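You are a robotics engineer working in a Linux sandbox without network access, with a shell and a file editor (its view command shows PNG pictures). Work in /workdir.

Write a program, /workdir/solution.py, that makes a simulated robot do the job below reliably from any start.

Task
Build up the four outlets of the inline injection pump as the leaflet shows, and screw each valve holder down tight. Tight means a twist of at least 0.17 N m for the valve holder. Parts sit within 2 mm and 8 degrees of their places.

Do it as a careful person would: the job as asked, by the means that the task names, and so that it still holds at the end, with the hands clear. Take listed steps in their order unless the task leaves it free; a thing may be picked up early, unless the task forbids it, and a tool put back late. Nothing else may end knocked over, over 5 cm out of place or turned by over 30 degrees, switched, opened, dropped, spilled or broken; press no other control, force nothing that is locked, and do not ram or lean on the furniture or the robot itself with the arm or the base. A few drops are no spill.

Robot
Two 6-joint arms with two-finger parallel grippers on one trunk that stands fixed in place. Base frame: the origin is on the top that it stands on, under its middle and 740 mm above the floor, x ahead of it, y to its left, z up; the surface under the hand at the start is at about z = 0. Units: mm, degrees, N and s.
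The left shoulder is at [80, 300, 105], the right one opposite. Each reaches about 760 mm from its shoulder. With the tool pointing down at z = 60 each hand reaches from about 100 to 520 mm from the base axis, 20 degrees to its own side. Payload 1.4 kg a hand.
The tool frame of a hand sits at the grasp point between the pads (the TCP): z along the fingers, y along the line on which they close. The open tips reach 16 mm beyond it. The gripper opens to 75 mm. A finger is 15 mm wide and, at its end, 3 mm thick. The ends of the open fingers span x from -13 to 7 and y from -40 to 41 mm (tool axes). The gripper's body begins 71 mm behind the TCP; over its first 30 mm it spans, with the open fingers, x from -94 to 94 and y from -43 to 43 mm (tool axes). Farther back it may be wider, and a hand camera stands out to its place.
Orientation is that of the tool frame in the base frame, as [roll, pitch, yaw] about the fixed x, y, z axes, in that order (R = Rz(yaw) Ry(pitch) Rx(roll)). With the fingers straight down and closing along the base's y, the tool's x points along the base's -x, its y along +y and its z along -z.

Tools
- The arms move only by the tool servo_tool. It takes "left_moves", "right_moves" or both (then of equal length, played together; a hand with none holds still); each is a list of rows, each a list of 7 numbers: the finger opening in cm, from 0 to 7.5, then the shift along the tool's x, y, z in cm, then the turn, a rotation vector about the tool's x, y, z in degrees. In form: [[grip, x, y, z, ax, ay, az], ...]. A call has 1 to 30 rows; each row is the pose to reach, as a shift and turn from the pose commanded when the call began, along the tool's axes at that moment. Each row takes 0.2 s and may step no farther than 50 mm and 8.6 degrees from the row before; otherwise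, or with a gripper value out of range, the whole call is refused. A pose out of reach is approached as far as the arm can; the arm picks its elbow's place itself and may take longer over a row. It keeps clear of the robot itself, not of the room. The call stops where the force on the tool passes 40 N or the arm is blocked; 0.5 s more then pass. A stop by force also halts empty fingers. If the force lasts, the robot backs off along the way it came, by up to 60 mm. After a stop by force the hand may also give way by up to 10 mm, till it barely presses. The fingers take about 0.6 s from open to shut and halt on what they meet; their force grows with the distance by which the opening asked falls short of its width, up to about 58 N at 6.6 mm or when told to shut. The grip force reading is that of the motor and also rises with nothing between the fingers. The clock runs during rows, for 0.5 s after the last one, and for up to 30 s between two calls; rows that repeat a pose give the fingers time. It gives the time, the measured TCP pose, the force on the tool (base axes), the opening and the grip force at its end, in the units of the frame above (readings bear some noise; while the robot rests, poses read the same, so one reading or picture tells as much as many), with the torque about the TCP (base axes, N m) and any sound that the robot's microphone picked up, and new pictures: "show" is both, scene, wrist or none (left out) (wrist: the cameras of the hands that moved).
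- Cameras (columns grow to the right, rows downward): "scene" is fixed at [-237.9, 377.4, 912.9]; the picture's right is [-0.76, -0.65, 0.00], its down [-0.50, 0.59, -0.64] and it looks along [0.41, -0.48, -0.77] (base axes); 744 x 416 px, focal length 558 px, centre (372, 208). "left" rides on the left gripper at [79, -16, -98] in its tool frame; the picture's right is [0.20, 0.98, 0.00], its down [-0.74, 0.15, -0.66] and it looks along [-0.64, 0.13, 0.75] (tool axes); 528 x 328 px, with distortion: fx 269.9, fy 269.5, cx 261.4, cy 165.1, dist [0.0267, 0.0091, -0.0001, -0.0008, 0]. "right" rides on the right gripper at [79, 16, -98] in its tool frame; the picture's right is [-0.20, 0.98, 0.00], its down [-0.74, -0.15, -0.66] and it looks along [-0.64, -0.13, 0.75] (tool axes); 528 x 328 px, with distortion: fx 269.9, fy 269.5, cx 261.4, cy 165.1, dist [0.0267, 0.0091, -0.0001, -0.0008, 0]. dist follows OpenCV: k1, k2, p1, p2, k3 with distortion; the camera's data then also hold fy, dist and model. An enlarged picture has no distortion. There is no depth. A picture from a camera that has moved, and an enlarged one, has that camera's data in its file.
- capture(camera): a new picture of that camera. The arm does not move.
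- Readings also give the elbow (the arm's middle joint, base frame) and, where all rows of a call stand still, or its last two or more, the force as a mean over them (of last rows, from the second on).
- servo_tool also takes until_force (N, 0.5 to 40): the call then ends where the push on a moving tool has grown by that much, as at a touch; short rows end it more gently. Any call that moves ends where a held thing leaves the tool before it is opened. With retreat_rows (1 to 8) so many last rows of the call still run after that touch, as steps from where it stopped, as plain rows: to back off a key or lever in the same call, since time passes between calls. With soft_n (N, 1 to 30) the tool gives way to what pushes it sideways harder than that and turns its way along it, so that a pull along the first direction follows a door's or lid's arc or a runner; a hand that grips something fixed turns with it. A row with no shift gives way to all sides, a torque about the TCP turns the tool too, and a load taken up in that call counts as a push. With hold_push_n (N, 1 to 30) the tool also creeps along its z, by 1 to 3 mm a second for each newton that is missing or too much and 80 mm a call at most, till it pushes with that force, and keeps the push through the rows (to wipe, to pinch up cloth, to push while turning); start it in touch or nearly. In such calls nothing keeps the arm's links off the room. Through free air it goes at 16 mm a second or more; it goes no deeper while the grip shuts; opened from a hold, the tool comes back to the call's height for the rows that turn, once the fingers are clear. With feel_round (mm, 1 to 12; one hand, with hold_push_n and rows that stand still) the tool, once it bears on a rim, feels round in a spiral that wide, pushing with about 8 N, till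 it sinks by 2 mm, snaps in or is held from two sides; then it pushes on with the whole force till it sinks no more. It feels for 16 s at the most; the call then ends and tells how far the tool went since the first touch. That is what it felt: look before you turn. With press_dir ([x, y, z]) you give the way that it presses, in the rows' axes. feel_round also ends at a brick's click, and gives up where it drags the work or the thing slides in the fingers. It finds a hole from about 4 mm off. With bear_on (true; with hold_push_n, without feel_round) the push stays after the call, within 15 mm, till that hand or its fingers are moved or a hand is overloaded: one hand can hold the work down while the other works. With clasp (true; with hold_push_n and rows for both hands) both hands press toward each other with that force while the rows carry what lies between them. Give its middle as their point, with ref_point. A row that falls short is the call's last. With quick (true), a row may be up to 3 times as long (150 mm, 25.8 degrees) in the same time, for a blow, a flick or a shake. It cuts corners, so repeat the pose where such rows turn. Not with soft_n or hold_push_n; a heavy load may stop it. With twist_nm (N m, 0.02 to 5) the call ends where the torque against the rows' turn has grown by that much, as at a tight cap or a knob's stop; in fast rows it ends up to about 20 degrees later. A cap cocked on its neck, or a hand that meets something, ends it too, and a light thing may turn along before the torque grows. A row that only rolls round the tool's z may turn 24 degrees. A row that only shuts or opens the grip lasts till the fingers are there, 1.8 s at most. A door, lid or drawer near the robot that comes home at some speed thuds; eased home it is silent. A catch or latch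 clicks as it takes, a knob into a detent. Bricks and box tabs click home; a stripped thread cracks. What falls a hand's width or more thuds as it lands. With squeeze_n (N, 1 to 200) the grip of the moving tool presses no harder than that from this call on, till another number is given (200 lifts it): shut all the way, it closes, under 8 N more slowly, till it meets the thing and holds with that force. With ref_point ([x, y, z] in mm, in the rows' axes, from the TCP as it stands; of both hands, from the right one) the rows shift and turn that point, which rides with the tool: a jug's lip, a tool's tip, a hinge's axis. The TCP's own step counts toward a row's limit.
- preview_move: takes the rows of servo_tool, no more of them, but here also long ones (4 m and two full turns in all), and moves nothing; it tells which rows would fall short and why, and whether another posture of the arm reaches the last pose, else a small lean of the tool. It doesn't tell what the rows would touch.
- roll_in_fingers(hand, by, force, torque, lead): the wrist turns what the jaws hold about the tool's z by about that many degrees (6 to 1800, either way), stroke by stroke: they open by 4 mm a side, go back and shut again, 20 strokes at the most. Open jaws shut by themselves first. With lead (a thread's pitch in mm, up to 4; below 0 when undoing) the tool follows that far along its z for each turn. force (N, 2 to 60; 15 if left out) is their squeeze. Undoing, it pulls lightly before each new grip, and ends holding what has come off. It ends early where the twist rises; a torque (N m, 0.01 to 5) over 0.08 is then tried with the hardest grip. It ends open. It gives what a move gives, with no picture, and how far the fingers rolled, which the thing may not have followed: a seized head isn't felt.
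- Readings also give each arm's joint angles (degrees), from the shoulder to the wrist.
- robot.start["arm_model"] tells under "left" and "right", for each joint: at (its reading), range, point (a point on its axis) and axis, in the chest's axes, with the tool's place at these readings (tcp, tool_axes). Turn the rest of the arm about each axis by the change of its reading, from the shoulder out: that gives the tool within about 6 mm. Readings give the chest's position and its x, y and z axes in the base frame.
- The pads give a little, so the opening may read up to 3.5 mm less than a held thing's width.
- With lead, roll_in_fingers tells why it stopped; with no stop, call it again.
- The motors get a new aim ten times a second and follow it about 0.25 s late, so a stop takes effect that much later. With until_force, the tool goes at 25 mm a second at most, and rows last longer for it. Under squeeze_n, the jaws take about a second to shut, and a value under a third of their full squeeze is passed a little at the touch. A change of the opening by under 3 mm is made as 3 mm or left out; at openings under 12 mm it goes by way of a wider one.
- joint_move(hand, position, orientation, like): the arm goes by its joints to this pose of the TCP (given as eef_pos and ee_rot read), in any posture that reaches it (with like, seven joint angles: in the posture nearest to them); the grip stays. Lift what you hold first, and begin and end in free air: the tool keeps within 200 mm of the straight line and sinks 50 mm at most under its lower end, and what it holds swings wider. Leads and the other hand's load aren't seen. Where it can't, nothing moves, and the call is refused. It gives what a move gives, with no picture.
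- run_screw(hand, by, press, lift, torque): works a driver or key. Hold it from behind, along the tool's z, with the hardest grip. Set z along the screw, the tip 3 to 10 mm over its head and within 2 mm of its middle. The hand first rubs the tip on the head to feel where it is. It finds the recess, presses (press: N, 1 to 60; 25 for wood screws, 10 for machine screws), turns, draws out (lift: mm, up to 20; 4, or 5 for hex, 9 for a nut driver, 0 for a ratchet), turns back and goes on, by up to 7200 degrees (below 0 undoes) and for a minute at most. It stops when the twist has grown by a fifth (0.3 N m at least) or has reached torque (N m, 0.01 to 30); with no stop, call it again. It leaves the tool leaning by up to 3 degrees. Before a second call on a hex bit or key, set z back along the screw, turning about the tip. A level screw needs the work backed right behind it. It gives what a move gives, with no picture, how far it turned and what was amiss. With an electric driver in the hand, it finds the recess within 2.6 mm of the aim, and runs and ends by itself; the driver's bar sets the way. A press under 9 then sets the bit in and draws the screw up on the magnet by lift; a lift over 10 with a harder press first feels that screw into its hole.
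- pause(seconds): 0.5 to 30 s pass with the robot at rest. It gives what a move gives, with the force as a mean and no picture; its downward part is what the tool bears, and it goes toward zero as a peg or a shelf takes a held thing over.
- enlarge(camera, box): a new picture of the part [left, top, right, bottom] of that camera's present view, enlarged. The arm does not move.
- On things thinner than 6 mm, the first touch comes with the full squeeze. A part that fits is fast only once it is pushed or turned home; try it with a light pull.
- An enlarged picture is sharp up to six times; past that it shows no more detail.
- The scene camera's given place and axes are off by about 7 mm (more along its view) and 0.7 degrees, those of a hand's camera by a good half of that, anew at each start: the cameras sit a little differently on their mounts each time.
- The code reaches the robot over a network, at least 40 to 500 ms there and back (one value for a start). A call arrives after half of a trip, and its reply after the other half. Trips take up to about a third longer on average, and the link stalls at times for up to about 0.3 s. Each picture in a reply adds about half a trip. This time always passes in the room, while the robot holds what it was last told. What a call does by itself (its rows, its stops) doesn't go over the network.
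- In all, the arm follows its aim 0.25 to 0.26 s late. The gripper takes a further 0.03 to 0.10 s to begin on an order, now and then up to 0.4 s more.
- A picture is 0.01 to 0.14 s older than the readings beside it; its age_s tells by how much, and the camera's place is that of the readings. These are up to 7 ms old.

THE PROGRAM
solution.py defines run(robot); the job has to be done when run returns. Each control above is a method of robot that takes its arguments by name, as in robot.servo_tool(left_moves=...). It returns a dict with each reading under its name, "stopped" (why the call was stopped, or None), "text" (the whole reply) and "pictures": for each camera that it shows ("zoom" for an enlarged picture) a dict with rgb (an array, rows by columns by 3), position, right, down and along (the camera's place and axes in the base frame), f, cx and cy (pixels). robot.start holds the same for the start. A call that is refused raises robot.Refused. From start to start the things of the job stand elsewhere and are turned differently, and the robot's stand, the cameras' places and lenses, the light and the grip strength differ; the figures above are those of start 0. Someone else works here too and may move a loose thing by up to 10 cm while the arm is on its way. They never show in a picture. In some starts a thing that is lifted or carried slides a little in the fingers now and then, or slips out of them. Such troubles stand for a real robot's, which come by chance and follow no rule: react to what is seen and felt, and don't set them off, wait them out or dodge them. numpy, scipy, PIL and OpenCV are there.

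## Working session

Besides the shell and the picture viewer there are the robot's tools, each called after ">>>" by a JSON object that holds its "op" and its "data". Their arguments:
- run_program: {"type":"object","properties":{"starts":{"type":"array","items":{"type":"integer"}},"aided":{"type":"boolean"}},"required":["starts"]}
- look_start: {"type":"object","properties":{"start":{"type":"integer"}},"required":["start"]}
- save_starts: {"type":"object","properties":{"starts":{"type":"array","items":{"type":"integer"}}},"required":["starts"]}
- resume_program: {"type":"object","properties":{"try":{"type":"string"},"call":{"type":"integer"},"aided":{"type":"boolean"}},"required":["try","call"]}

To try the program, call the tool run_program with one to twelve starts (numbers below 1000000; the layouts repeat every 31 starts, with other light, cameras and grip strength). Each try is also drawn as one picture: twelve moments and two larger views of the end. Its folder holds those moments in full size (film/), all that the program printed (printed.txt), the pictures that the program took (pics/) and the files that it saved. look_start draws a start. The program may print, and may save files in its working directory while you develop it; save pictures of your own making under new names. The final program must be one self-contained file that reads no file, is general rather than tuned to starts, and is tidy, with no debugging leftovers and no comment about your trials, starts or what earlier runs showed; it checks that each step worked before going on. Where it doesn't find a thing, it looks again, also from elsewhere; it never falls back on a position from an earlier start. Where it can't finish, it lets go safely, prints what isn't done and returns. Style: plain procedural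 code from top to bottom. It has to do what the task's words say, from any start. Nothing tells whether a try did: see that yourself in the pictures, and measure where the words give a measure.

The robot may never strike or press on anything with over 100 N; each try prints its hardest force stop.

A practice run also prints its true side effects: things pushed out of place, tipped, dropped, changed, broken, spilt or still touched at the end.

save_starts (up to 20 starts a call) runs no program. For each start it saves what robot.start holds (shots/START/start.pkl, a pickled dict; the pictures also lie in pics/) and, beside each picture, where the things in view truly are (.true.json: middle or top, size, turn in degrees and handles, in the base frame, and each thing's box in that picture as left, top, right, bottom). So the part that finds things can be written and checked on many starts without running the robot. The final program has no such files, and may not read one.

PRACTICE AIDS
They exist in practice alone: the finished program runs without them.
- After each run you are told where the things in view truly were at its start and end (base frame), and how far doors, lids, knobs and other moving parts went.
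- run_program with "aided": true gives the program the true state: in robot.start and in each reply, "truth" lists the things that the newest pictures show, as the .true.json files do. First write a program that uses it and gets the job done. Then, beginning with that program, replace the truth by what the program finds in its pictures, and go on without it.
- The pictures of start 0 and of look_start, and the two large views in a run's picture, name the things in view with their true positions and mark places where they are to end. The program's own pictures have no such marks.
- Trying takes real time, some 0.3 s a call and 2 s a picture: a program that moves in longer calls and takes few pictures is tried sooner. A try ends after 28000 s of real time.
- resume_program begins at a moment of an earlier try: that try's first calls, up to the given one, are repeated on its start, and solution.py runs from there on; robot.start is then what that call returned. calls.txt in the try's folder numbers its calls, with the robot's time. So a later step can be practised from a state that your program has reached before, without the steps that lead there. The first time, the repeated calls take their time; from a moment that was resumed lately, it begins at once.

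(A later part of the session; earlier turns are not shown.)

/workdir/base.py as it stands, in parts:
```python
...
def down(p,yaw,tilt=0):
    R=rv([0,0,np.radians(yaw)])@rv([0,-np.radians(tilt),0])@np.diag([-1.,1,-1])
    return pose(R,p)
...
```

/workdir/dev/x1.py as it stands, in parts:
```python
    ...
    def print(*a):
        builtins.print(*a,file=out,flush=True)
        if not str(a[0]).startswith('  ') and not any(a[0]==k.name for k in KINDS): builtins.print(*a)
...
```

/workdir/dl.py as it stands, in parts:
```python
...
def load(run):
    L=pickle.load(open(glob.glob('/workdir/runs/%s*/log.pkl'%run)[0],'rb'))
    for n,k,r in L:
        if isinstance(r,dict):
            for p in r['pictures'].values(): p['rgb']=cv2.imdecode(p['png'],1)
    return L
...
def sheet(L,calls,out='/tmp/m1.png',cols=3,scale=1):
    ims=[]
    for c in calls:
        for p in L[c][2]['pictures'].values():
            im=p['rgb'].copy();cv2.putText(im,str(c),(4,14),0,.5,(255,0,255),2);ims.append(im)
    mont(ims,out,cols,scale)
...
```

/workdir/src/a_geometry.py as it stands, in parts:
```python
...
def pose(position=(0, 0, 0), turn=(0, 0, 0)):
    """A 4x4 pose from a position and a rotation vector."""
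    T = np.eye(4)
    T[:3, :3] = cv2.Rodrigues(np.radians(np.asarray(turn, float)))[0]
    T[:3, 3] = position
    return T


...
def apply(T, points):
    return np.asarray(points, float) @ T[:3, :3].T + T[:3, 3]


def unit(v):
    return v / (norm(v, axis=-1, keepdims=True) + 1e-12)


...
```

View /workdir/start0/pics/000_scene.png

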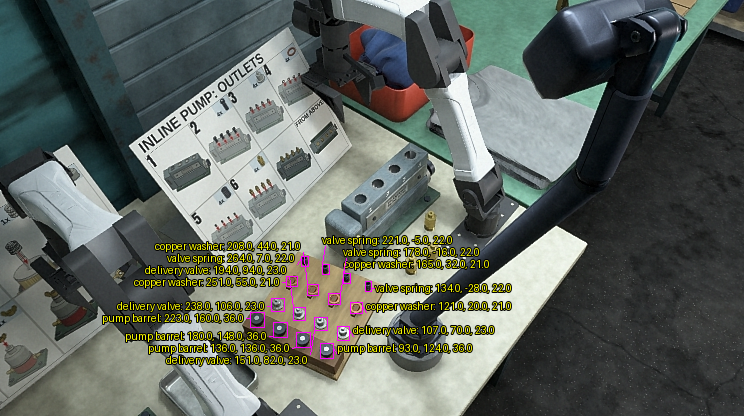

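```bash
cd /workdir && ls runs; ls runs/011_start1; ls shots/1 shots/1/pics; cat shots/1/pics/*scene.true.json | head -c 3000; cat prof.py t4.py t1.py mont.py
```

```text
001_start0
003_start1
004_start1
005_start1
006_start1
007_start1
008_start1
009_start1
010_start2
011_start1
011_start4
011_start5
011_start7
012_start2
013_start2
014_start2
015_start2
016_start2
017_start2
018_start4
calls.txt
ck_0.pkl
ck_1.pkl
detail.txt
film
film.png
log.pkl
pics
printed.txt
solution.py
shots/1:
pics
start.pkl

shots/1/pics:
000_left.json
000_left.png
000_left.true.json
000_right.json
000_right.png
000_right.true.json
000_scene.json
000_scene.png
000_scene.true.json
{"time_s": 0.0, "things": [{"name": "pump barrel", "centre": [289.0, -177.0, 36.0], "size": [22.0, 22.0, 47.0], "yaw": -87.0, "tilt": 0, "foot_top_z": [12.0, 59.0], "box": [306, 178, 314, 191]}, {"name": "delivery valve", "centre": [292.0, -233.0, 23.0], "size": [22.0, 22.0, 22.0], "yaw": -87.0, "tilt": 0, "foot_top_z": [12.0, 34.0], "box": [325, 203, 337, 215]}, {"name": "copper washer", "centre": [294.0, -285.0, 21.0], "size": [22.0, 21.0, 2.0], "yaw": -87.0, "tilt": 0, "foot_top_z": [20.0, 22.0], "box": [346, 216, 357, 225]}, {"name": "valve spring", "centre": [297.0, -335.0, 22.0], "size": [12.0, 12.0, 19.0], "yaw": -87.0, "tilt": 0, "foot_top_z": [12.0, 31.0], "box": [369, 227, 375, 238]}, {"name": "pump barrel", "centre": [334.0, -175.0, 36.0], "size": [22.0, 22.0, 47.0], "yaw": -87.0, "tilt": 0, "foot_top_z": [12.0, 59.0], "box": [318, 166, 329, 178]}, {"name": "delivery valve", "centre": [337.0, -231.0, 23.0], "size": [22.0, 22.0, 22.0], "yaw": -87.0, "tilt": 0, "foot_top_z": [12.0, 34.0], "box": [340, 190, 351, 202]}, {"name": "copper washer", "centre": [339.0, -283.0, 21.0], "size": [22.0, 21.0, 2.0], "yaw":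 -87.0, "tilt": 0, "foot_top_z": [20.0, 22.0], "box": [360, 203, 371, 211]}, {"name": "valve spring", "centre": [342.0, -333.0, 22.0], "size": [12.0, 12.0, 19.0], "yaw": -87.0, "tilt": 0, "foot_top_z": [12.0, 31.0], "box": [383, 214, 389, 224]}, {"name": "pump barrel", "centre": [379.0, -173.0, 36.0], "size": [22.0, 22.0, 47.0], "yaw": -87.0, "tilt": 0, "foot_top_z": [12.0, 59.0], "box": [333, 154, 344, 166]}, {"name": "delivery valve", "centre": [382.0, -229.0, 23.0], "size": [22.0, 22.0, 22.0], "yaw": -87.0, "tilt": 0, "foot_top_z": [12.0, 34.0], "box": [354, 178, 365, 190]}, {"name": "copper washer", "centre": [384.0, -280.0, 21.0], "size": [22.0, 21.0, 2.0], "yaw": -87.0, "tilt": 0, "foot_top_z": [20.0, 22.0], "box": [374, 190, 385, 198]}, {"name": "valve spring", "centre": [387.0, -330.0, 22.0], "size": [12.0, 12.0, 19.0], "yaw": -87.0, "tilt": 0, "foot_top_z": [12.0, 31.0], "box": [397, 200, 403, 210]}, {"name": "pump barrel", "centre": [424.0, -170.0, 36.0], "size": [22.0, 22.0, 47.0], "yaw": -87.0, "tilt": 0, "foot_top_z": [12.0, 59.0], "box": [347, 143, 358, 154]}, {"name": "delivery valve", "centre": [427.0, -226.0, 23.0], "size": [22.0, 22.0, 22.0], "yaw": -87.0, "tilt": 0, "foot_top_z": [12.0, 34.0], "box": [368, 166, 378, 177]}, {"name": "copper washer", "centre": [429.0, -278.0, 21.0], "size": [22.0, 21.0, 2.0], "yaw": -87.0, "tilt": 0, "foot_top_z": [20.0, 22.0], "box": [388, 178, 398, 186]}, {"name": "valve spring", "centre": [432.0, -328.0, 22.0], "size": [12.0, 12.0, 19.0], "yaw": -87.0, "tilt": 0, "foot_top_z": [12.0, 31.0], "box": [410, 188, 416, 198]}]}from dl import *
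import re
def lathe(*sections,extra=[]):
    edges=list(extra);solids=[]
    for sec in sections:
        solids.append(hull([p for r,z in sec for p in polygon(r,z,20)]))
        for r,z in sec: edges+=ring(r,z)
        for (r0,z0),(r1,z1) in zip(sec,sec[1:]):
            if r0==r1 and z1-z0>2.2: edges+=side(r0,z0+.5,z1-.5)
    return shape(edges,solids,None,1.2)
M={0:(dict(r0=6.8,z1=2,r1=8,z2=38,r3=10.3,z3=38.7,r4=11,z4=46.5,r5=10.5,H=47,rd=4),lambda p:lathe([(p.r0,0),(p.r1,p.z1),(p.r1,p.z2)],[(p.r3,p.z2),(p.r4,p.z3),(p.r4,p.z4),(p.r5,p.H)],extra=ring(p.rd,p.H+.1))),
1:(dict(r0=10.2,z1=.8,r1=11,z2=3.7,r2=10.6,z3=4,r3=7,z4=15,r4=6,z5=16.2,r5=3,z6=21,r6=1.8,H=22.4),lambda p:lathe([(p.r0,0),(p.r1,p.z1),(p.r1,p.z2),(p.r2,p.z3)],[(p.r3,p.z3),(p.r3,p.z4),(p.r4,p.z5)],[(p.r5,p.z5),(p.r5,p.z6),(p.r6,p.H)])),
2:(dict(r=11,H=2,ri=7.5),lambda p:lathe([(p.r,0),(p.r,p.H)],extra=ring(p.ri,p.H+.01))),
3:(dict(r=5.8,z0=1,z1=18,ri=4,zi=18.3),lambda p:lathe([(p.r,p.z0),(p.r,p.z1)],extra=ring(p.ri,p.zi)))}
def collect():
    D={k:[] for k in range(4)}
    for run,txt,c in (('010','runs/010_start2/printed.txt','3'),('011_start4','runs/011_start4/detail.txt','3'),('011_start1','runs/011_start1/detail.txt','1'),('011_start5','runs/011_start5/detail.txt','2')):
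        L=load(run);ck(run,c)
        for m in re.finditer(r'^(pump barrel|delivery valve|copper washer|valve spring) (\d) (\d+) (\S+) (\S+) \[(\d+)\]',open(txt).read(),re.M):
            n=[k.name for k in KINDS].index(m[1]);k=KINDS[n];c0=int(m[6])
            if run=='011_start1' and n>1 or run=='011_start5' and m[2]=='0': continue
            g=next((c for c in range(c0+1,len(L)) if L[c][1].get('squeeze_n')==35),None)
            if g is None: continue
            gate=next((c for c in range(g+3,len(L)-1) if L[c+1][0]=='enlarge'),None)
            for c,held in ((g-2,0),(g,0),(gate,1)):
                pics=pics_at(L,c);S.fix=np.eye(4);[aim(p) for p in pics]
                if len(pics)<2 or held and S.width<k.width-2: continue
                a=S.pump if held else S.board;keep=S.parts;S.parts=[];f=locate(pics,a);S.parts=keep
                if not f.good: continue
                if held: T=tool()@inv(grasp(k,int(m[3])))
                else:
                    T=S.board.pose@flat(k.row,COLUMNS[int(m[2])],k.foot,float(m[4]))
                D[n].append((pics[1],T,held,[(a.pose,a.form)]))
    return D
if __name__=='__main__':
  D=collect();ims=[]
  for n in range(4):
    P,make=M[n];k=KINDS[n];names=list(P);th=np.array([P[a] for a in names],float);th0=th.copy()
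    form=lambda t:make(SimpleNamespace(**dict(zip(names,t))))
    poses=[d[1] for d in D[n]]
    for it in range(5):
        F=form(th);Fs=[form(th+.01*e) for e in np.eye(len(th))];H=np.eye(len(th))*30;b=-30*(th-th0);xs=[]
        for j,(pic,T0,held,oth) in enumerate(D[n]):
            sig=(1.5,1,1.5,.5,2,.01) if held else (1.5,1.5,.25,.3,.3,.01)
            f=fit([pic],[(poses[j],F)],oth,poses[j]@flat(0,0,k.tips),sig,(2.5,1.5,1,.6,.4) if it==0 else(.5,.3));poses[j]=T=f.motion@poses[j]
            if f.score<.3: continue
            eye=apply(inv(T),pic.camera[:3,3]);p,w=outline(F.edges,F.step,eye);dp=[]
            for G in Fs:
                pp=outline(G.edges,G.step,eye)[0];dp.append((pp-p)/.01 if pp.shape==p.shape else 0*p)
            W=apply(T,p);keep=in_view(pic,W)&~hidden(W,pic.camera[:3,3],[(T,F)]+oth+pic.cover);W=W[keep]
            uv,nr=normals_of(pic,W,(w@T[:3,:3].T)[keep]);off,wt=nearest_edges(pic,uv,nr,2.5);wt=wt/(1+off**2)
            pc=apply(inv(pic.camera),W);g=np.c_[nr,-(nr*pc[:,:2]).sum(1)/pc[:,2]]*pic.f/pc[:,2:]@pic.camera[:3,:3].T
            Jp=np.c_[g@T[:3,:3],np.radians(np.cross(W-T[:3,3],g))@T[:3,:3]];Jt=np.array([((d@T[:3,:3].T)[keep]*g).sum(1) for d in dp]).T
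            A=Jp.T@(Jp*wt[:,None])+np.diag(1/np.square(sig))*4;B=Jp.T@(Jt*wt[:,None]);x0=untwist(inv(T0)@T);r=Jp.T@(wt*off)-x0/np.square(sig)*4*(1,1,1,1,1,0)
            H+=Jt.T@(Jt*wt[:,None])-B.T@np.linalg.solve(A,B);b+=Jt.T@(wt*off)-B.T@np.linalg.solve(A,r);xs.append((held,*x0,f.score))
        th+=np.linalg.solve(H,b).clip(-.4,.4)
    xs=np.array(xs);print(k.name,len(xs),dict(zip(names,th.round(2).tolist())));print('  stand',xs[xs[:,0]==0].mean(0).round(2),'held',xs[xs[:,0]==1].mean(0).round(2),xs[xs[:,0]==1].std(0).round(2))
    for j in (1,2):
        p=D[n][j][0];T=poses[j];u=project(p,apply(T,(0,0,k.height/2)));s=3;a=cv2.resize(p.rgb,None,fx=s,fy=s,interpolation=cv2.INTER_CUBIC);a=(255*(a/255.)**.6).astype('u1')
        im=draw(p,[(T,form(th))],D[n][j][3],s=s,im=a);x,y=(u*s).astype(int);x0=max(0,x-220);y0=min(max(0,y-300),im.shape[0]-600);ims.append(im[y0:y0+600,x0:x0+440])
  mont(ims,'/tmp/m1.png',4,1)
# offline dry run with an ideal arm and no pictures: checks planning code
import pickle,time,sys,glob
exec(''.join(open(f).read() for f in sorted(glob.glob('src/[a-y]_*.py'))))
POSES={0:(211,-197,-90,166,61,-76),1:(277,-539,-90,360,-252,-87),3:(277,-542,-90,262,-278,-104),4:(280,-548,-90,352,-290,-108),5:(226,-494,-90,331,-242,-92),11:(211,-185,-90,286,88,-100),13:(274,-557,-90,304,-305,-100),15:(262,-539,-88,220,-287,-88)}
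for n,v in POSES.items():
    st=pickle.load(open('shots/%d/start.pkl'%n,'rb'));begin(SimpleNamespace(start=st))
    S.pump.pose=flat(v[0],v[1],124,v[2]);S.board.pose=flat(v[3],v[4],0,v[5]);lay_out_board();t=time.time()
    print(n,[viewpoint(P,a,b,h) is not None for P,h in((S.board.pose[:3,3]+(0,0,20),100),(S.pump.pose[:3,3],60)) for a,b in[(-55,0),(0,18),(0,0),(55,5)]])
    for k in KINDS[:4]:
        o=[]
        for i in range(4):
            part=[p for p in S.parts if p.kind is k and p.anchor is S.board][0]
            r=plan(part,i);o.append(r and tuple(int(x) if x is not None else None for x in r));part.anchor=S.pump;part.place=flat(BORES[i],0,-k.seat);lay_out_board()
        print('   ',k.name,o,round(time.time()-t,1))
import pickle,time,json
exec(''.join(open('src/'+f).read() for f in ['a_geometry.py','b_shapes.py','c_vision.py']))
from mont import mont
def draw(pic,things,others=[],s=2,im=None,col=(255,0,255)):
    if im is None: im=cv2.resize(pic.rgb,None,fx=s,fy=s,interpolation=cv2.INTER_CUBIC)
    p,w=seen_edges(pic,things,others)
    for u in (project(pic,p)+.5)*s-.5: cv2.circle(im,(int(u[0]*16),int(u[1]*16)),12,col,-1,cv2.LINE_AA,4)
    return im
if __name__=='__main__':
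  ims=[]
  for n in range(16):
    st=pickle.load(open('shots/%d/start.pkl'%n,'rb'));pic=prepare(st['pictures']['scene']);t=time.time();out=[];im=None
    for form,z in((PUMP,PUMP_TOP),(BOARD,0)):
        r=sweep([pic],form,z,(280,-200),(240,520),3,np.arange(0,360,4.),3)
        out.append([(round(float(s),2),*np.round([T[0,3],T[1,3],yaw_of(T)]).tolist()) for s,T in r[:2]])
        im=draw(pic,[(r[0][1],form)],s=1,im=im)
    print(n,out,round(time.time()-t,1));ims.append(im)
  mont(ims,'/tmp/m1.png',4,.65)
import sys
from PIL import Image
def mont(files,out,cols,scale=1.0):
    ims=[Image.open(f).convert('RGB') if isinstance(f,str) else Image.fromarray(f) for f in files]
    ims=[i.resize((int(i.width*scale),int(i.height*scale)),Image.LANCZOS) for i in ims]
    w=max(i.width for i in ims);h=max(i.height for i in ims)
    rows=(len(ims)+cols-1)//cols
    M=Image.new('RGB',(w*cols,h*rows))
    for k,i in enumerate(ims): M.paste(i,((k%cols)*w,(k//cols)*h))
    M.save(out)
if __name__=='__main__':
    mont(sys.argv[4:],sys.argv[1],int(sys.argv[2]),float(sys.argv[3]))
```

```bash
cd /workdir && cat > /tmp/a.py <<'E'
from dl import *
L=load('011_start1');ims=[]
cs=[c for c in range(1,20) if 'right' in L[c][2]['pictures']]
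print(cs)
sheet(L,cs[:8]+[256,258,260,262,264,266],cols=4,scale=.9)
E
PYTHONPATH=. python3 /tmp/a.py; grep -n "seated\|LOST" runs/011_start1/detail.txt | head -30; sed -n 1,30p runs/011_start5/detail.txt
```

```text
11:  seated [35] [ 0.1  0.3 -1.3 -1.   0.4 -0. ] 0.83 42
20:  seated [57] [ 0.   0.3 -1.3 -0.8  0.5 -0. ] 0.85 38
32:  seated [85] [ 0.3  0.1 -1.4 -0.5  0.5  0. ] 0.83 38
47:  seated [123] [ 0.1  0.2 -1.3 -0.5  0.4  0. ] 0.8 38
58:  seated [147] [ 0.1  0.1 -0.7 -0.2  0.3 -0. ] 0.84 130
66:LOST [161]
76:  seated [188] [ 0.   0.4  0.2 -0.2  0.   0. ] 0.8 126
86:  seated [212] [ 0.1  0.2 -0.1 -0.2  0.4  0. ] 0.81 120
102:  seated [252] [-0.2 -0.2  0.   0.3  0.2  0. ] 0.89 74
109:LOST [263]
True [-0.25 -0.01 -0.49 -2.72 -0.9   2.56 -0.    0.07  0.08  0.35  0.03 -0.
 -0.86 -0.06  0.16  0.33  0.07  0.09 -0.35 -0.06 -0.74] [ 236.8 -486.4  126.    -0.    -0.   -90.1] [ 340.5 -235.5   -0.4   -0.    -0.   -93.9]
pump barrel 0 12 120.0 80.0 [13]
  pick error [-0.12 -1.28  1.94  0.43  0.2   0.03]
  pick error [ 0.53  0.21  0.26 -0.05 -0.08 -0.03]
  in hand [ 0.6  -0.22  0.33  0.01 -0.08 -0.05] 21.1 31.1
  25 z 2.5 err [-0.5  0.9 -0.8  0.2  0.2  0.1] held [ 1.1 -0.1 -0.8 -0.4 -0.  -0. ] 0.68 0.74 [-0.2, 0.7, -0.9] 21.1
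  27 z -4.0 err [-1.7  0.3 -0.6  0.1  0.1 -0.1] held [ 0.4  0.  -0.4 -0.3  1.4  0. ] 0.64 0.73 [1.2, -0.2, 0.7] 21.1
  29 z -19.0 err [ 1.   0.1 -0.6  0.2 -0.1 -0.1] held [-0.3  0.1  0.2 -0.1  2.1  0. ] 0.64 0.74 [-0.3, 0.8, -0.9] 21.1
  31 z -25.5 err [ 0.4  0.5  1.4  0.3 -0.1 -0.1] held [-0.1  0.   0.  -0.3  2.   0. ] 0.66 0.75 [0.2, -1.1, 0.2] 21.1
  34 z -25.5 err [-0.2  0.9  2.8 -0.3 -0.2  0.3] held [-0.1  0.   0.1  0.2  3.1 -0. ] 0.68 0.74 [0.5, 0.0, 9.4] 21.1
  37 z -25.5 err [-0.9  0.   2.8 -0.1  0.  -0. ] held [ 0.  -0.   0.1  0.3  3.   0. ] 0.68 0.74 [-0.4, -0.6, 7.1] 21.1
  40 z -25.5 err [-1.3  0.2  2.8 -0.1  0.  -0. ] held [ 0.1 -0.  -0.   0.1  2.4  0. ] 0.68 0.75 [0.5, 0.3, 6.8] 21.1
  43 z -25.5 err [-1.4  0.3  2.9 -0.1 -0.1  0. ] held [-0.2  0.   0.2  0.2  2.8  0. ] 0.7 0.75 [0.3, -0.1, 8.4] 21.1
  46 z -37.0 err [11.6 -0.9  8.8  0.2 -2.5 -0.2] held [-0.3 -0.1  0.5  0.3  0.1 -0. ] 0.08 0.57 [0.2, 0.6, 19.9] 21.5
  seated [50] [ 0.  -0.  -0.2 -0.1  0.   0. ] 0.07 78
pump barrel 1 8 120.0 60.0 [50]
  pick error [-0.15 -0.91  0.78  0.37  0.09 -0.18]
  pick error [-0.4  -0.83 -0.28 -0.03 -0.06 -0.  ]
  pick error [ 0.68  0.02  0.95  0.19 -0.15  0.17]
  pick error [-0.65  0.27 -0.38  0.08  0.06 -0.29]
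  in hand [-0.23  0.05 -0.53  0.23 -0.44 -0.27] 21.1 30.2
  66 z 2.5 err [ 1.2  0.4 -0.1  0.2  0.1  0.3] held [ 1.  -0.2 -1.  -0.3  0.3  0. ] 0.7 0.73 [-1.3, 1.0, -1.6] 21.1
  68 z -4.0 err [ 0.   0.7 -0.1  0.2  0.3  0.3] held [ 0.3 -0.  -0.4  0.2  1.6  0. ] 0.66 0.72 [-0.1, 0.1, 0.1] 21.1
  70 z -19.0 err [ 0.5 -0.6  0.4 -0.2 -0.3 -0.3] held [-0.   0.1 -0.1  0.1  2.3  0. ] 0.65 0.68 [-1.0, 1.4, -1.0] 21.1
  72 z -25.5 err [ 0.  -0.1 -0.5 -0.  -0.1 -0.1] held [-0.1 -0.  -0.1 -0.2  1.9 -0. ] 0.63 0.7 [1.2, 0.1, -0.5] 21.1
  74 z -37.0 err [ 0.  -0.   0.6  0.  -0.1 -0. ] held [ 0.3  0.1 -0.2 -0.   0.5  0. ] 0.66 0.69 [1.4, -0.9, -0.8] 21.1
  seated [78] [ 0.   0.3 -1.6 -0.7  0.3 -0. ] 0.87 46
pump barrel 2 8 120.0 50.0 [78]
  pick error [-0.33 -0.6   1.48  0.31  0.05  0.13]Traceback (most recent call last):
  File "/tmp/a.py", line 1, in <module>
    from dl import *
  File "/workdir/dl.py", line 2, in <module>
    exec(''.join(open(f).read() for f in sorted(glob.glob('/workdir/src/[a-y]_*.py'))))
    ~~~~^^^^^^^^^^^^^^^^^^^^^^^^^^^^^^^^^^^^^^^^^^^^^^^^^^^^^^^^^^^^^^^^^^^^^^^^^^^^^^^
  File "<string>", line 8, in <module>
ModuleNotFoundError: No module named 'cv2'
```

View /tmp/m1.png

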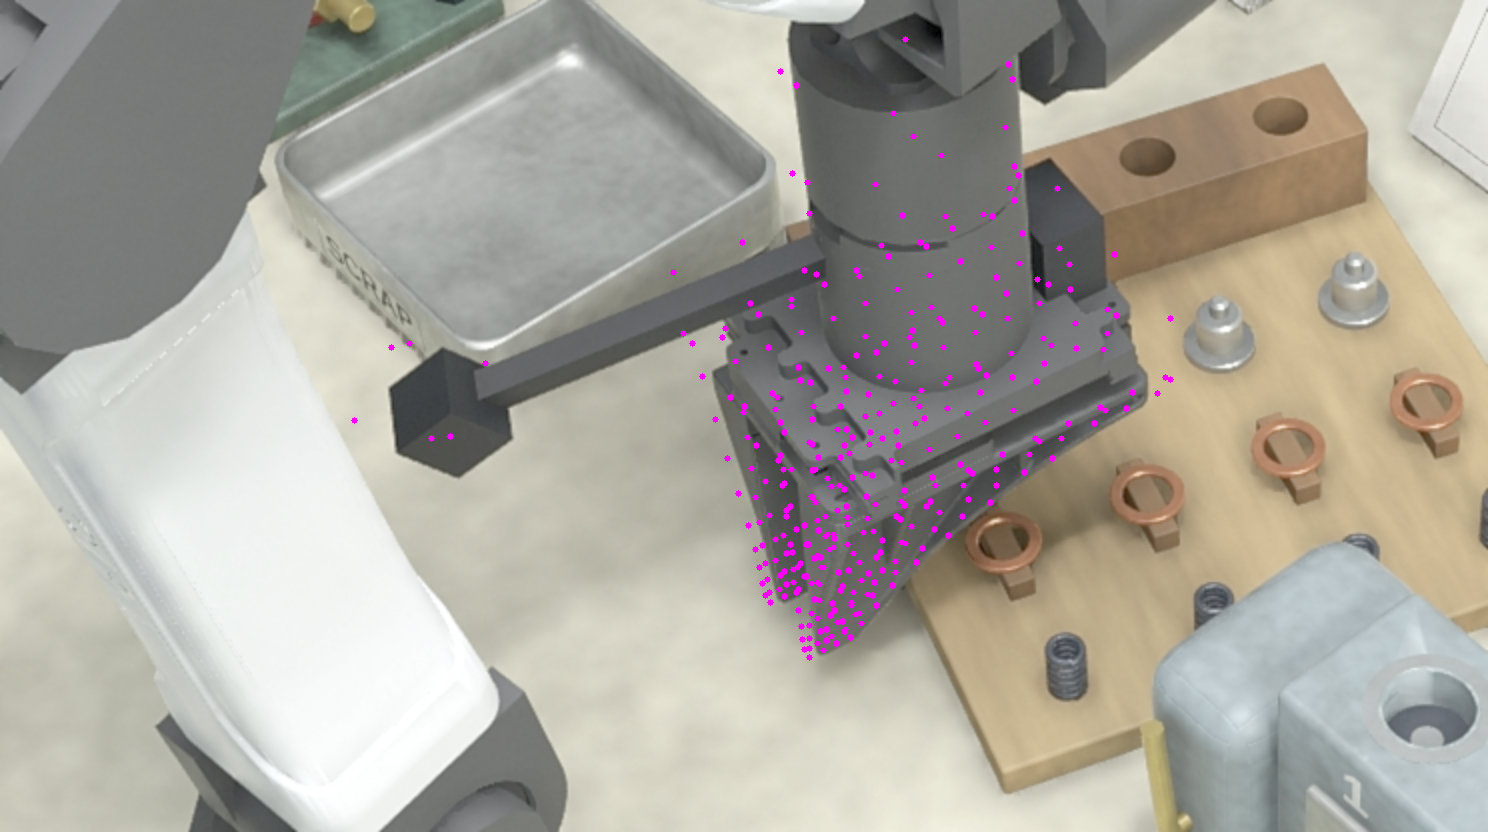

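```bash
cd /workdir && echo $PYTHONPATH; cat > py.sh <<'E'
#!/bin/bash
cd /workdir; PYTHONPATH=$PYTHONPATH:/workdir python3 "$@"
E
chmod +x py.sh; ./py.sh /tmp/a.py
```

```text
[6, 7, 8, 9, 10, 11, 12, 13, 14, 16, 18]
```

View /tmp/m1.png

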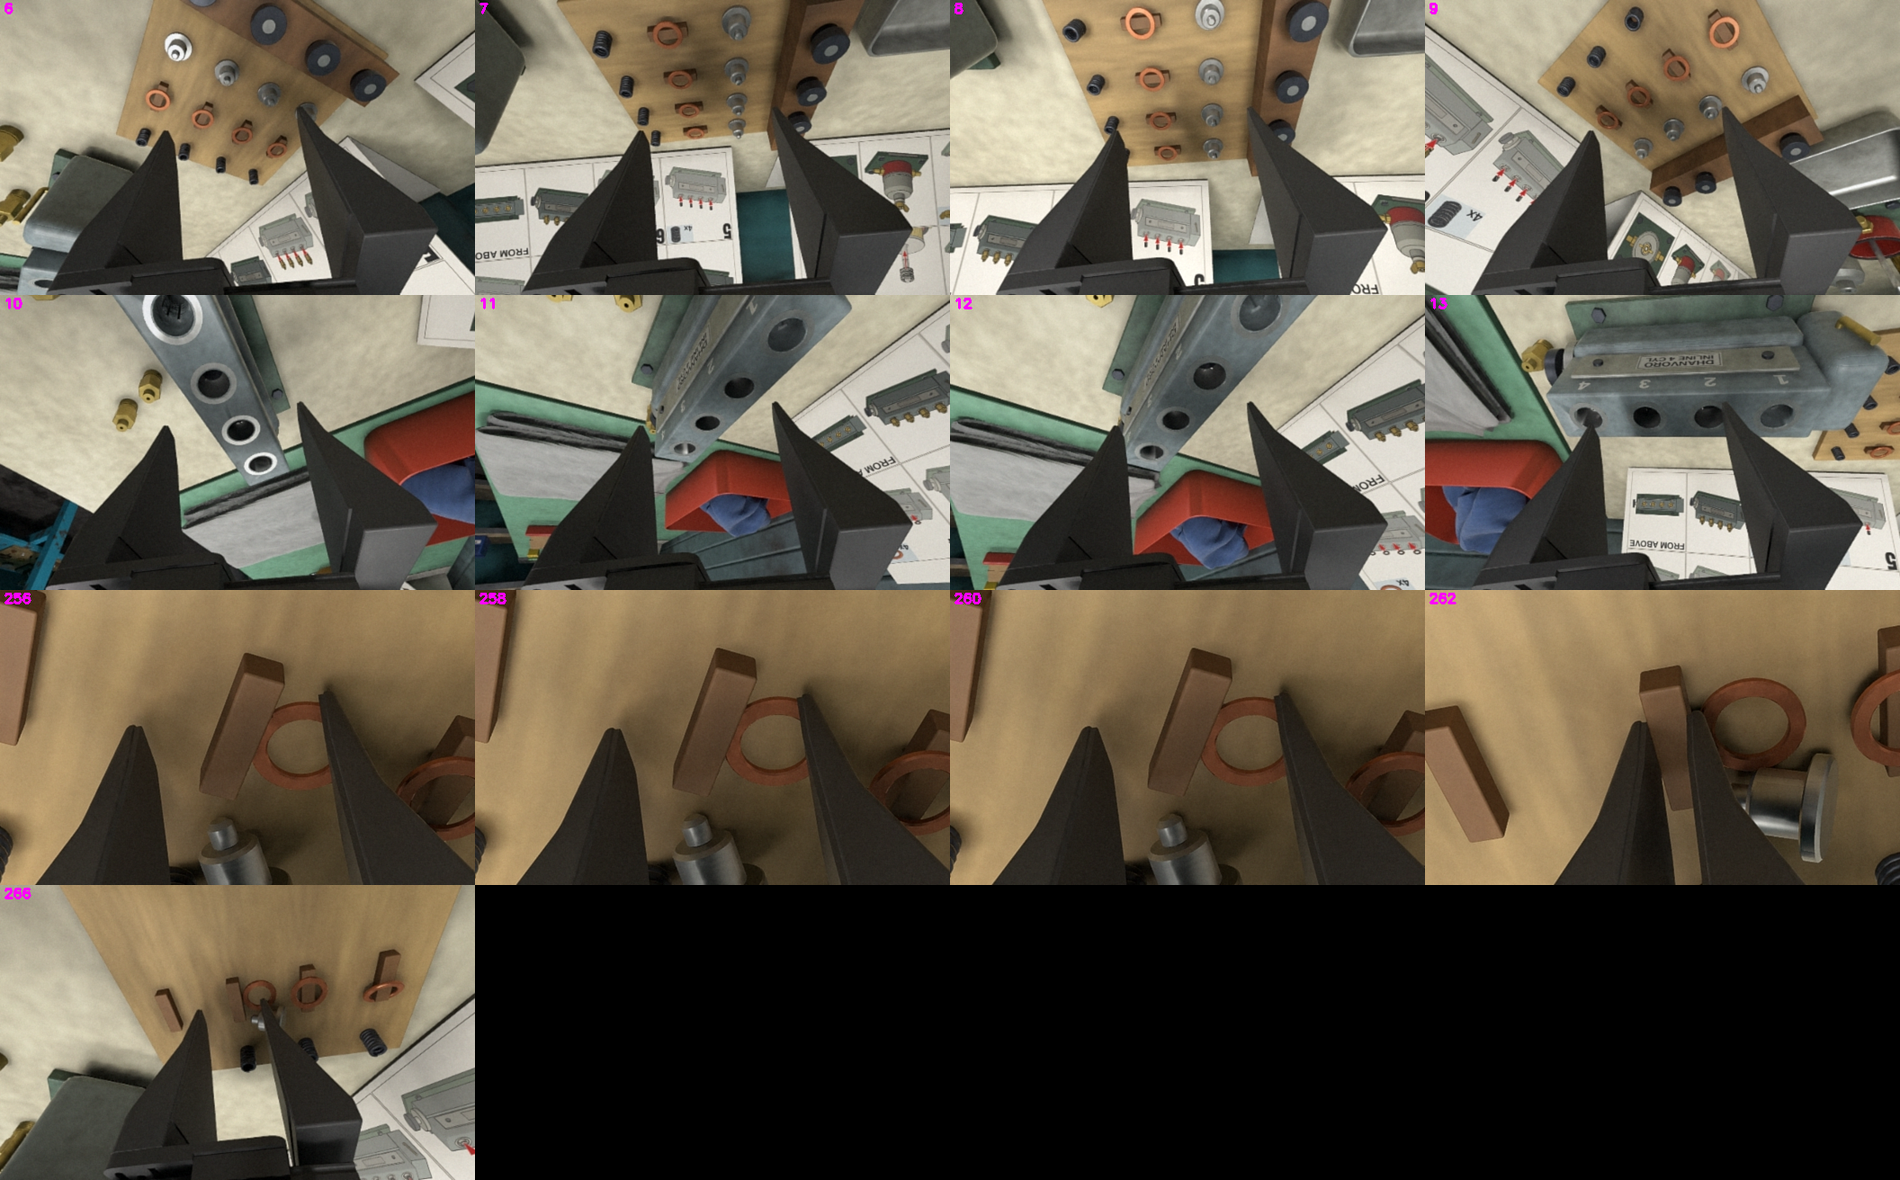

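```bash
cd /workdir && cp -r src old/src_v1 && cat > src/b_shapes.py <<'E'
# ---------------------------------------------------------------- shapes
# A shape has edges (rings, lines and rods, whose outline depends on the view), convex solids that hide things and
# stand in the hand's way, and marks: the level edges by which it is swept for.

def shape(edges, bodies, marks=None, step=2.5):
    bodies = [np.asarray(points, float) for points in bodies]
    corners = np.vstack(bodies) if bodies else np.zeros((1, 3))
    middle = (corners.min(0) + corners.max(0)) / 2
    return SimpleNamespace(edges=edges, marks=marks, step=step, corners=corners, middle=middle,
                           radius=norm(corners - middle, axis=1).max(),
                           solids=[np.unique(ConvexHull(points).equations.round(5), axis=0) for points in bodies])


def box(x0, x1, y0, y1, z0, z1):
    return [(x, y, z) for x in (x0, x1) for y in (y0, y1) for z in (z0, z1)]


def polygon(r, z, sides):
    return [(r * np.cos(a), r * np.sin(a), z) for a in np.arange(sides) * 2 * np.pi / sides]


def post(r, z0, z1, sides=20):
    return polygon(r, z0, sides) + polygon(r, z1, sides)


def ring(r, z, x=0.0, y=0.0):
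    return [('ring', np.array([x, y, z], float), r)]


def line(a, b):
    return [('line', np.array(a, float), np.array(b, float))]


def rod(a, b, r, outward=None):
    return [('rod', np.array(a, float), np.array(b, float), r, outward)]


def loop(points):
    return sum((line(a, b) for a, b in zip(points, points[1:] + points[:1])), [])


def rectangle(x0, x1, y0, y1, z):
    return loop([(x0, y0, z), (x1, y0, z), (x1, y1, z), (x0, y1, z)])


def rounded_block(x, y, z0, z1, r):
    """The top and upright edges of a block with rounded edges."""
    edges = []
    for s in (1, -1):
        edges += rod((r - x, s * (y - r), z1 - r), (x - r, s * (y - r), z1 - r), r, (0, s, 1))
        edges += rod((s * (x - r), r - y, z1 - r), (s * (x - r), y - r, z1 - r), r, (s, 0, 1))
        for t in (1, -1):
            edges += rod((s * (x - r), t * (y - r), z0), (s * (x - r), t * (y - r), z1 - r), r, (s, t, 0))
    return edges


def turned(pieces, edges=(), bodies=(), step=1.4):
    """A turned part, from the convex pieces of its profile, each a list of (radius, height), and what else it has."""
    edges = list(edges)
    for piece in pieces:
        edges += sum((ring(r, z) for r, z in piece), [])
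        for (r, low), (next_r, high) in zip(piece, piece[1:]):
            if r == next_r and high - low > 2.2:
                edges += rod((0, 0, low + 0.5), (0, 0, high - 0.5), r)
    return shape(edges, [sum((polygon(r, z, 20) for r, z in piece), []) for piece in pieces] + list(bodies), step=step)


def outline(edges, step, eye):
    """Points along the edges as seen from the eye, and the edges' directions there."""
    points, ways = [], []
    for kind, a, b, *rest in edges:
        if kind == 'ring':
            n = max(10, int(2 * np.pi * b / step))
            c, s = np.cos((np.arange(n) + 0.5) * 2 * np.pi / n), np.sin((np.arange(n) + 0.5) * 2 * np.pi / n)
            points.append(a + b * np.array([c, s, 0 * c]).T)
            ways.append(np.array([-s, c, 0 * c]).T)
            continue
        n, way = max(2, int(norm(b - a) / step / 1.5)), unit(b - a)
        along = a + np.outer((np.arange(n) + 0.5) / n, b - a)
        shifts = [np.zeros(3)]
        if kind == 'rod':
            r, outward = rest
            toward = eye - a - way * (way @ (eye - a))
            c = min(0.999, r / (norm(toward) + 1e-9))
            across = np.sqrt(1 - c * c) * np.cross(way, unit(toward))
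            normals = [c * unit(toward) + s * across for s in (1, -1)]
            shifts = [r * m for m in normals if outward is None or m @ outward > 1]
        for shift in shifts:
            points.append(along + shift)
            ways.append(np.tile(way, (n, 1)))
    return np.vstack(points), np.vstack(ways)


def hidden(points, eye, things):
    """Which points the things (pose, shape) hide from the eye."""
    out, rays = np.zeros(len(points), bool), unit(points - eye)
    for T, form in things:
        middle = apply(T, form.middle) - eye
        near = ~out & (middle @ middle - (rays @ middle) ** 2 < form.radius ** 2)
        if not near.any():
            continue
        p, e = apply(inv(T), points[near]), apply(inv(T), eye)
        hit = np.zeros(len(p), bool)
        for planes in form.solids:
            start = p @ planes[:, :3].T + planes[:, 3] + 0.06
            rate = (e - p) @ planes[:, :3].T
            t = -start / np.where(np.abs(rate) < 1e-9, 1e-9, rate)
            hit |= np.where(rate < 0, t, 0).max(1).clip(0) < np.where(rate >= 0, t, 1).min(1).clip(max=1)
        if form is PUMP:
            mouth = p + (e - p) * (-p[:, 2:] / (e[2] - p[:, 2:]))
            for u in BORES:
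                hit &= ~((norm(p[:, :2] - (u, 0), axis=1) < 11.4) & (norm(mouth[:, :2] - (u, 0), axis=1) < 10.9))
        out[near] = hit
    return out


def distances(points, things):
    """How far each point lies outside the things, or a little less."""
    best = np.full(len(points), 60.0)
    for T, form in things:
        if norm(points - apply(T, form.middle), axis=1).min() < form.radius + 60:
            p = apply(inv(T), points)
            for planes in form.solids:
                best = np.minimum(best, (p @ planes[:, :3].T + planes[:, 3]).max(1))
    return best


def fingers(width, margin):
    """The two fingers and the gripper's body in the tool frame, grown by a margin."""
    bodies = [box(-60, 12, -70, 70, -92, -62)]
    for s in (1, -1):
        for sections in ([(15.5 + margin, -6, 3.0), (-5, -22, 6.6)], [(-5, -22, 6.6), (-66, -80, 30)]):
            bodies.append([(x, s * y, z) for z, back, thick in sections for x in (6.7 + margin, back - margin)
                           for y in (width / 2 - margin, width / 2 + thick + margin)])
    return shape([], bodies)


# The fingertips' reach beyond the tool's origin, and the turn that points the fingers down.
TIP = 17.5
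FLIP = pose(turn=(0, 180, 0))

# The pump's frame lies in its top face, x along the bores and away from the governor.
PUMP_TOP = 125.5
BORES = (-75.0, -25.0, 25.0, 75.0)
MOUTHS = sum((ring(11.45, 0, u) for u in BORES), [])
PUMP = shape(
    MOUTHS + sum((ring(16.5, 0.2, u) for u in BORES), []) + rounded_block(105, 24, -58, 0, 3)
    + rectangle(-119.5, 119.5, -54.7, 54.7, -113),
    [box(-104, 104, -23, 23, -110, -0.1), box(-104, 104, -32, 32, -113, -61), box(-89, 89, -27, 0, -60, -24),
     box(-149, -105, -36, 36, -113, -15), box(100, 142, -27, 27, -113, -61), box(-119, 119, -54, 54, -126, -113.3)],
    MOUTHS * 2 + rectangle(-104, 104, -23, 23, 0) + rectangle(-147, -108, -34, 34, -15)
    + line((-110, -55, -113), (110, -55, -113)))

# The parts' frames lie at their feet, z up.
BARREL = turned([[(6.5, 0), (8, 1.5), (8, 38.6)], [(11, 38.9), (11, 46.8), (10.5, 47.3)]], ring(4, 47.4))
VALVE = turned([[(11, 0.3), (11, 3.6), (10.8, 4.3)], [(7, 4.3), (7, 15.05), (6.1, 16.35)],
                [(3, 16.35), (3, 20.9), (1.85, 22.3)]])
WASHER = turned([[(11.1, 0.4), (11.1, 1.65)]], ring(7.45, 1.75) + ring(7.45, 0.3))
SPRING = turned([[(5.75, 1.2), (5.75, 17.9)]], ring(3.75, 18.3) + ring(3.75, 0.8), step=1.0)
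HOLDER = turned(
    [[(11, 0), (11, 10)], [(6, 36), (6, 47)]],
    ring(1.7, 47.1) + loop(polygon(12.7, 35.5, 6)) + loop(polygon(12.7, 17, 6))
    + sum((line(a, a[:2] + (35,)) for a in polygon(12.7, 18, 6)), []),
    [post(12.7, 17, 35.5, 6), post(10.5, 10, 17)])

# The board's frame lies on the table under its middle; the rows of parts follow each other along x.
COLUMNS = (-67.5, -22.5, 22.5, 67.5)
BOARD = shape(
    rectangle(-100, 100, -95, 95, 11.7) + rectangle(-95, -61, -90, 90, 44)
    + sum((rectangle(15, 45, v - 4, v + 4, 20) for v in COLUMNS), []),
    [box(-95, -61, -90, 90, 0, 44), box(-99, 99, -94, 94, 0, 11.7)] + [box(15, 45, v - 4, v + 4, 11, 20) for v in COLUMNS],
    rectangle(-100, 100, -95, 95, 12) + rectangle(-95, -61, -90, 90, 44)
    + sum((ring(11, 59, -78, v) + ring(11, 16, -22, v) + ring(11, 20, 30, v) + ring(6, 26, 80, v) for v in COLUMNS), []))

TABLE = shape([], [box(-900, 900, -1200, 1200, -50, 0)])
MAST = shape([], [post(50, 0, 80), post(25, 0, 700)])
ARM_FOOT = shape([], [post(42, 0, 110), box(-40, 40, -100, 100, 0, 8)])
LEAFLETS = shape([], [[(x + 0.55 * z, y, z) for x in (0, 300) for y in (-900, 900) for z in (0, 270)]])


E
cat > /tmp/b.py <<'E'
from dl import *
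L=load('012');ck_=None
sheet(L,[c for c in range(len(L)) if isinstance(L[c][2],dict) and 'zoom' in L[c][2]['pictures']],cols=2,scale=1.3)
E
./py.sh /tmp/b.py
```

```text
(no output)
```

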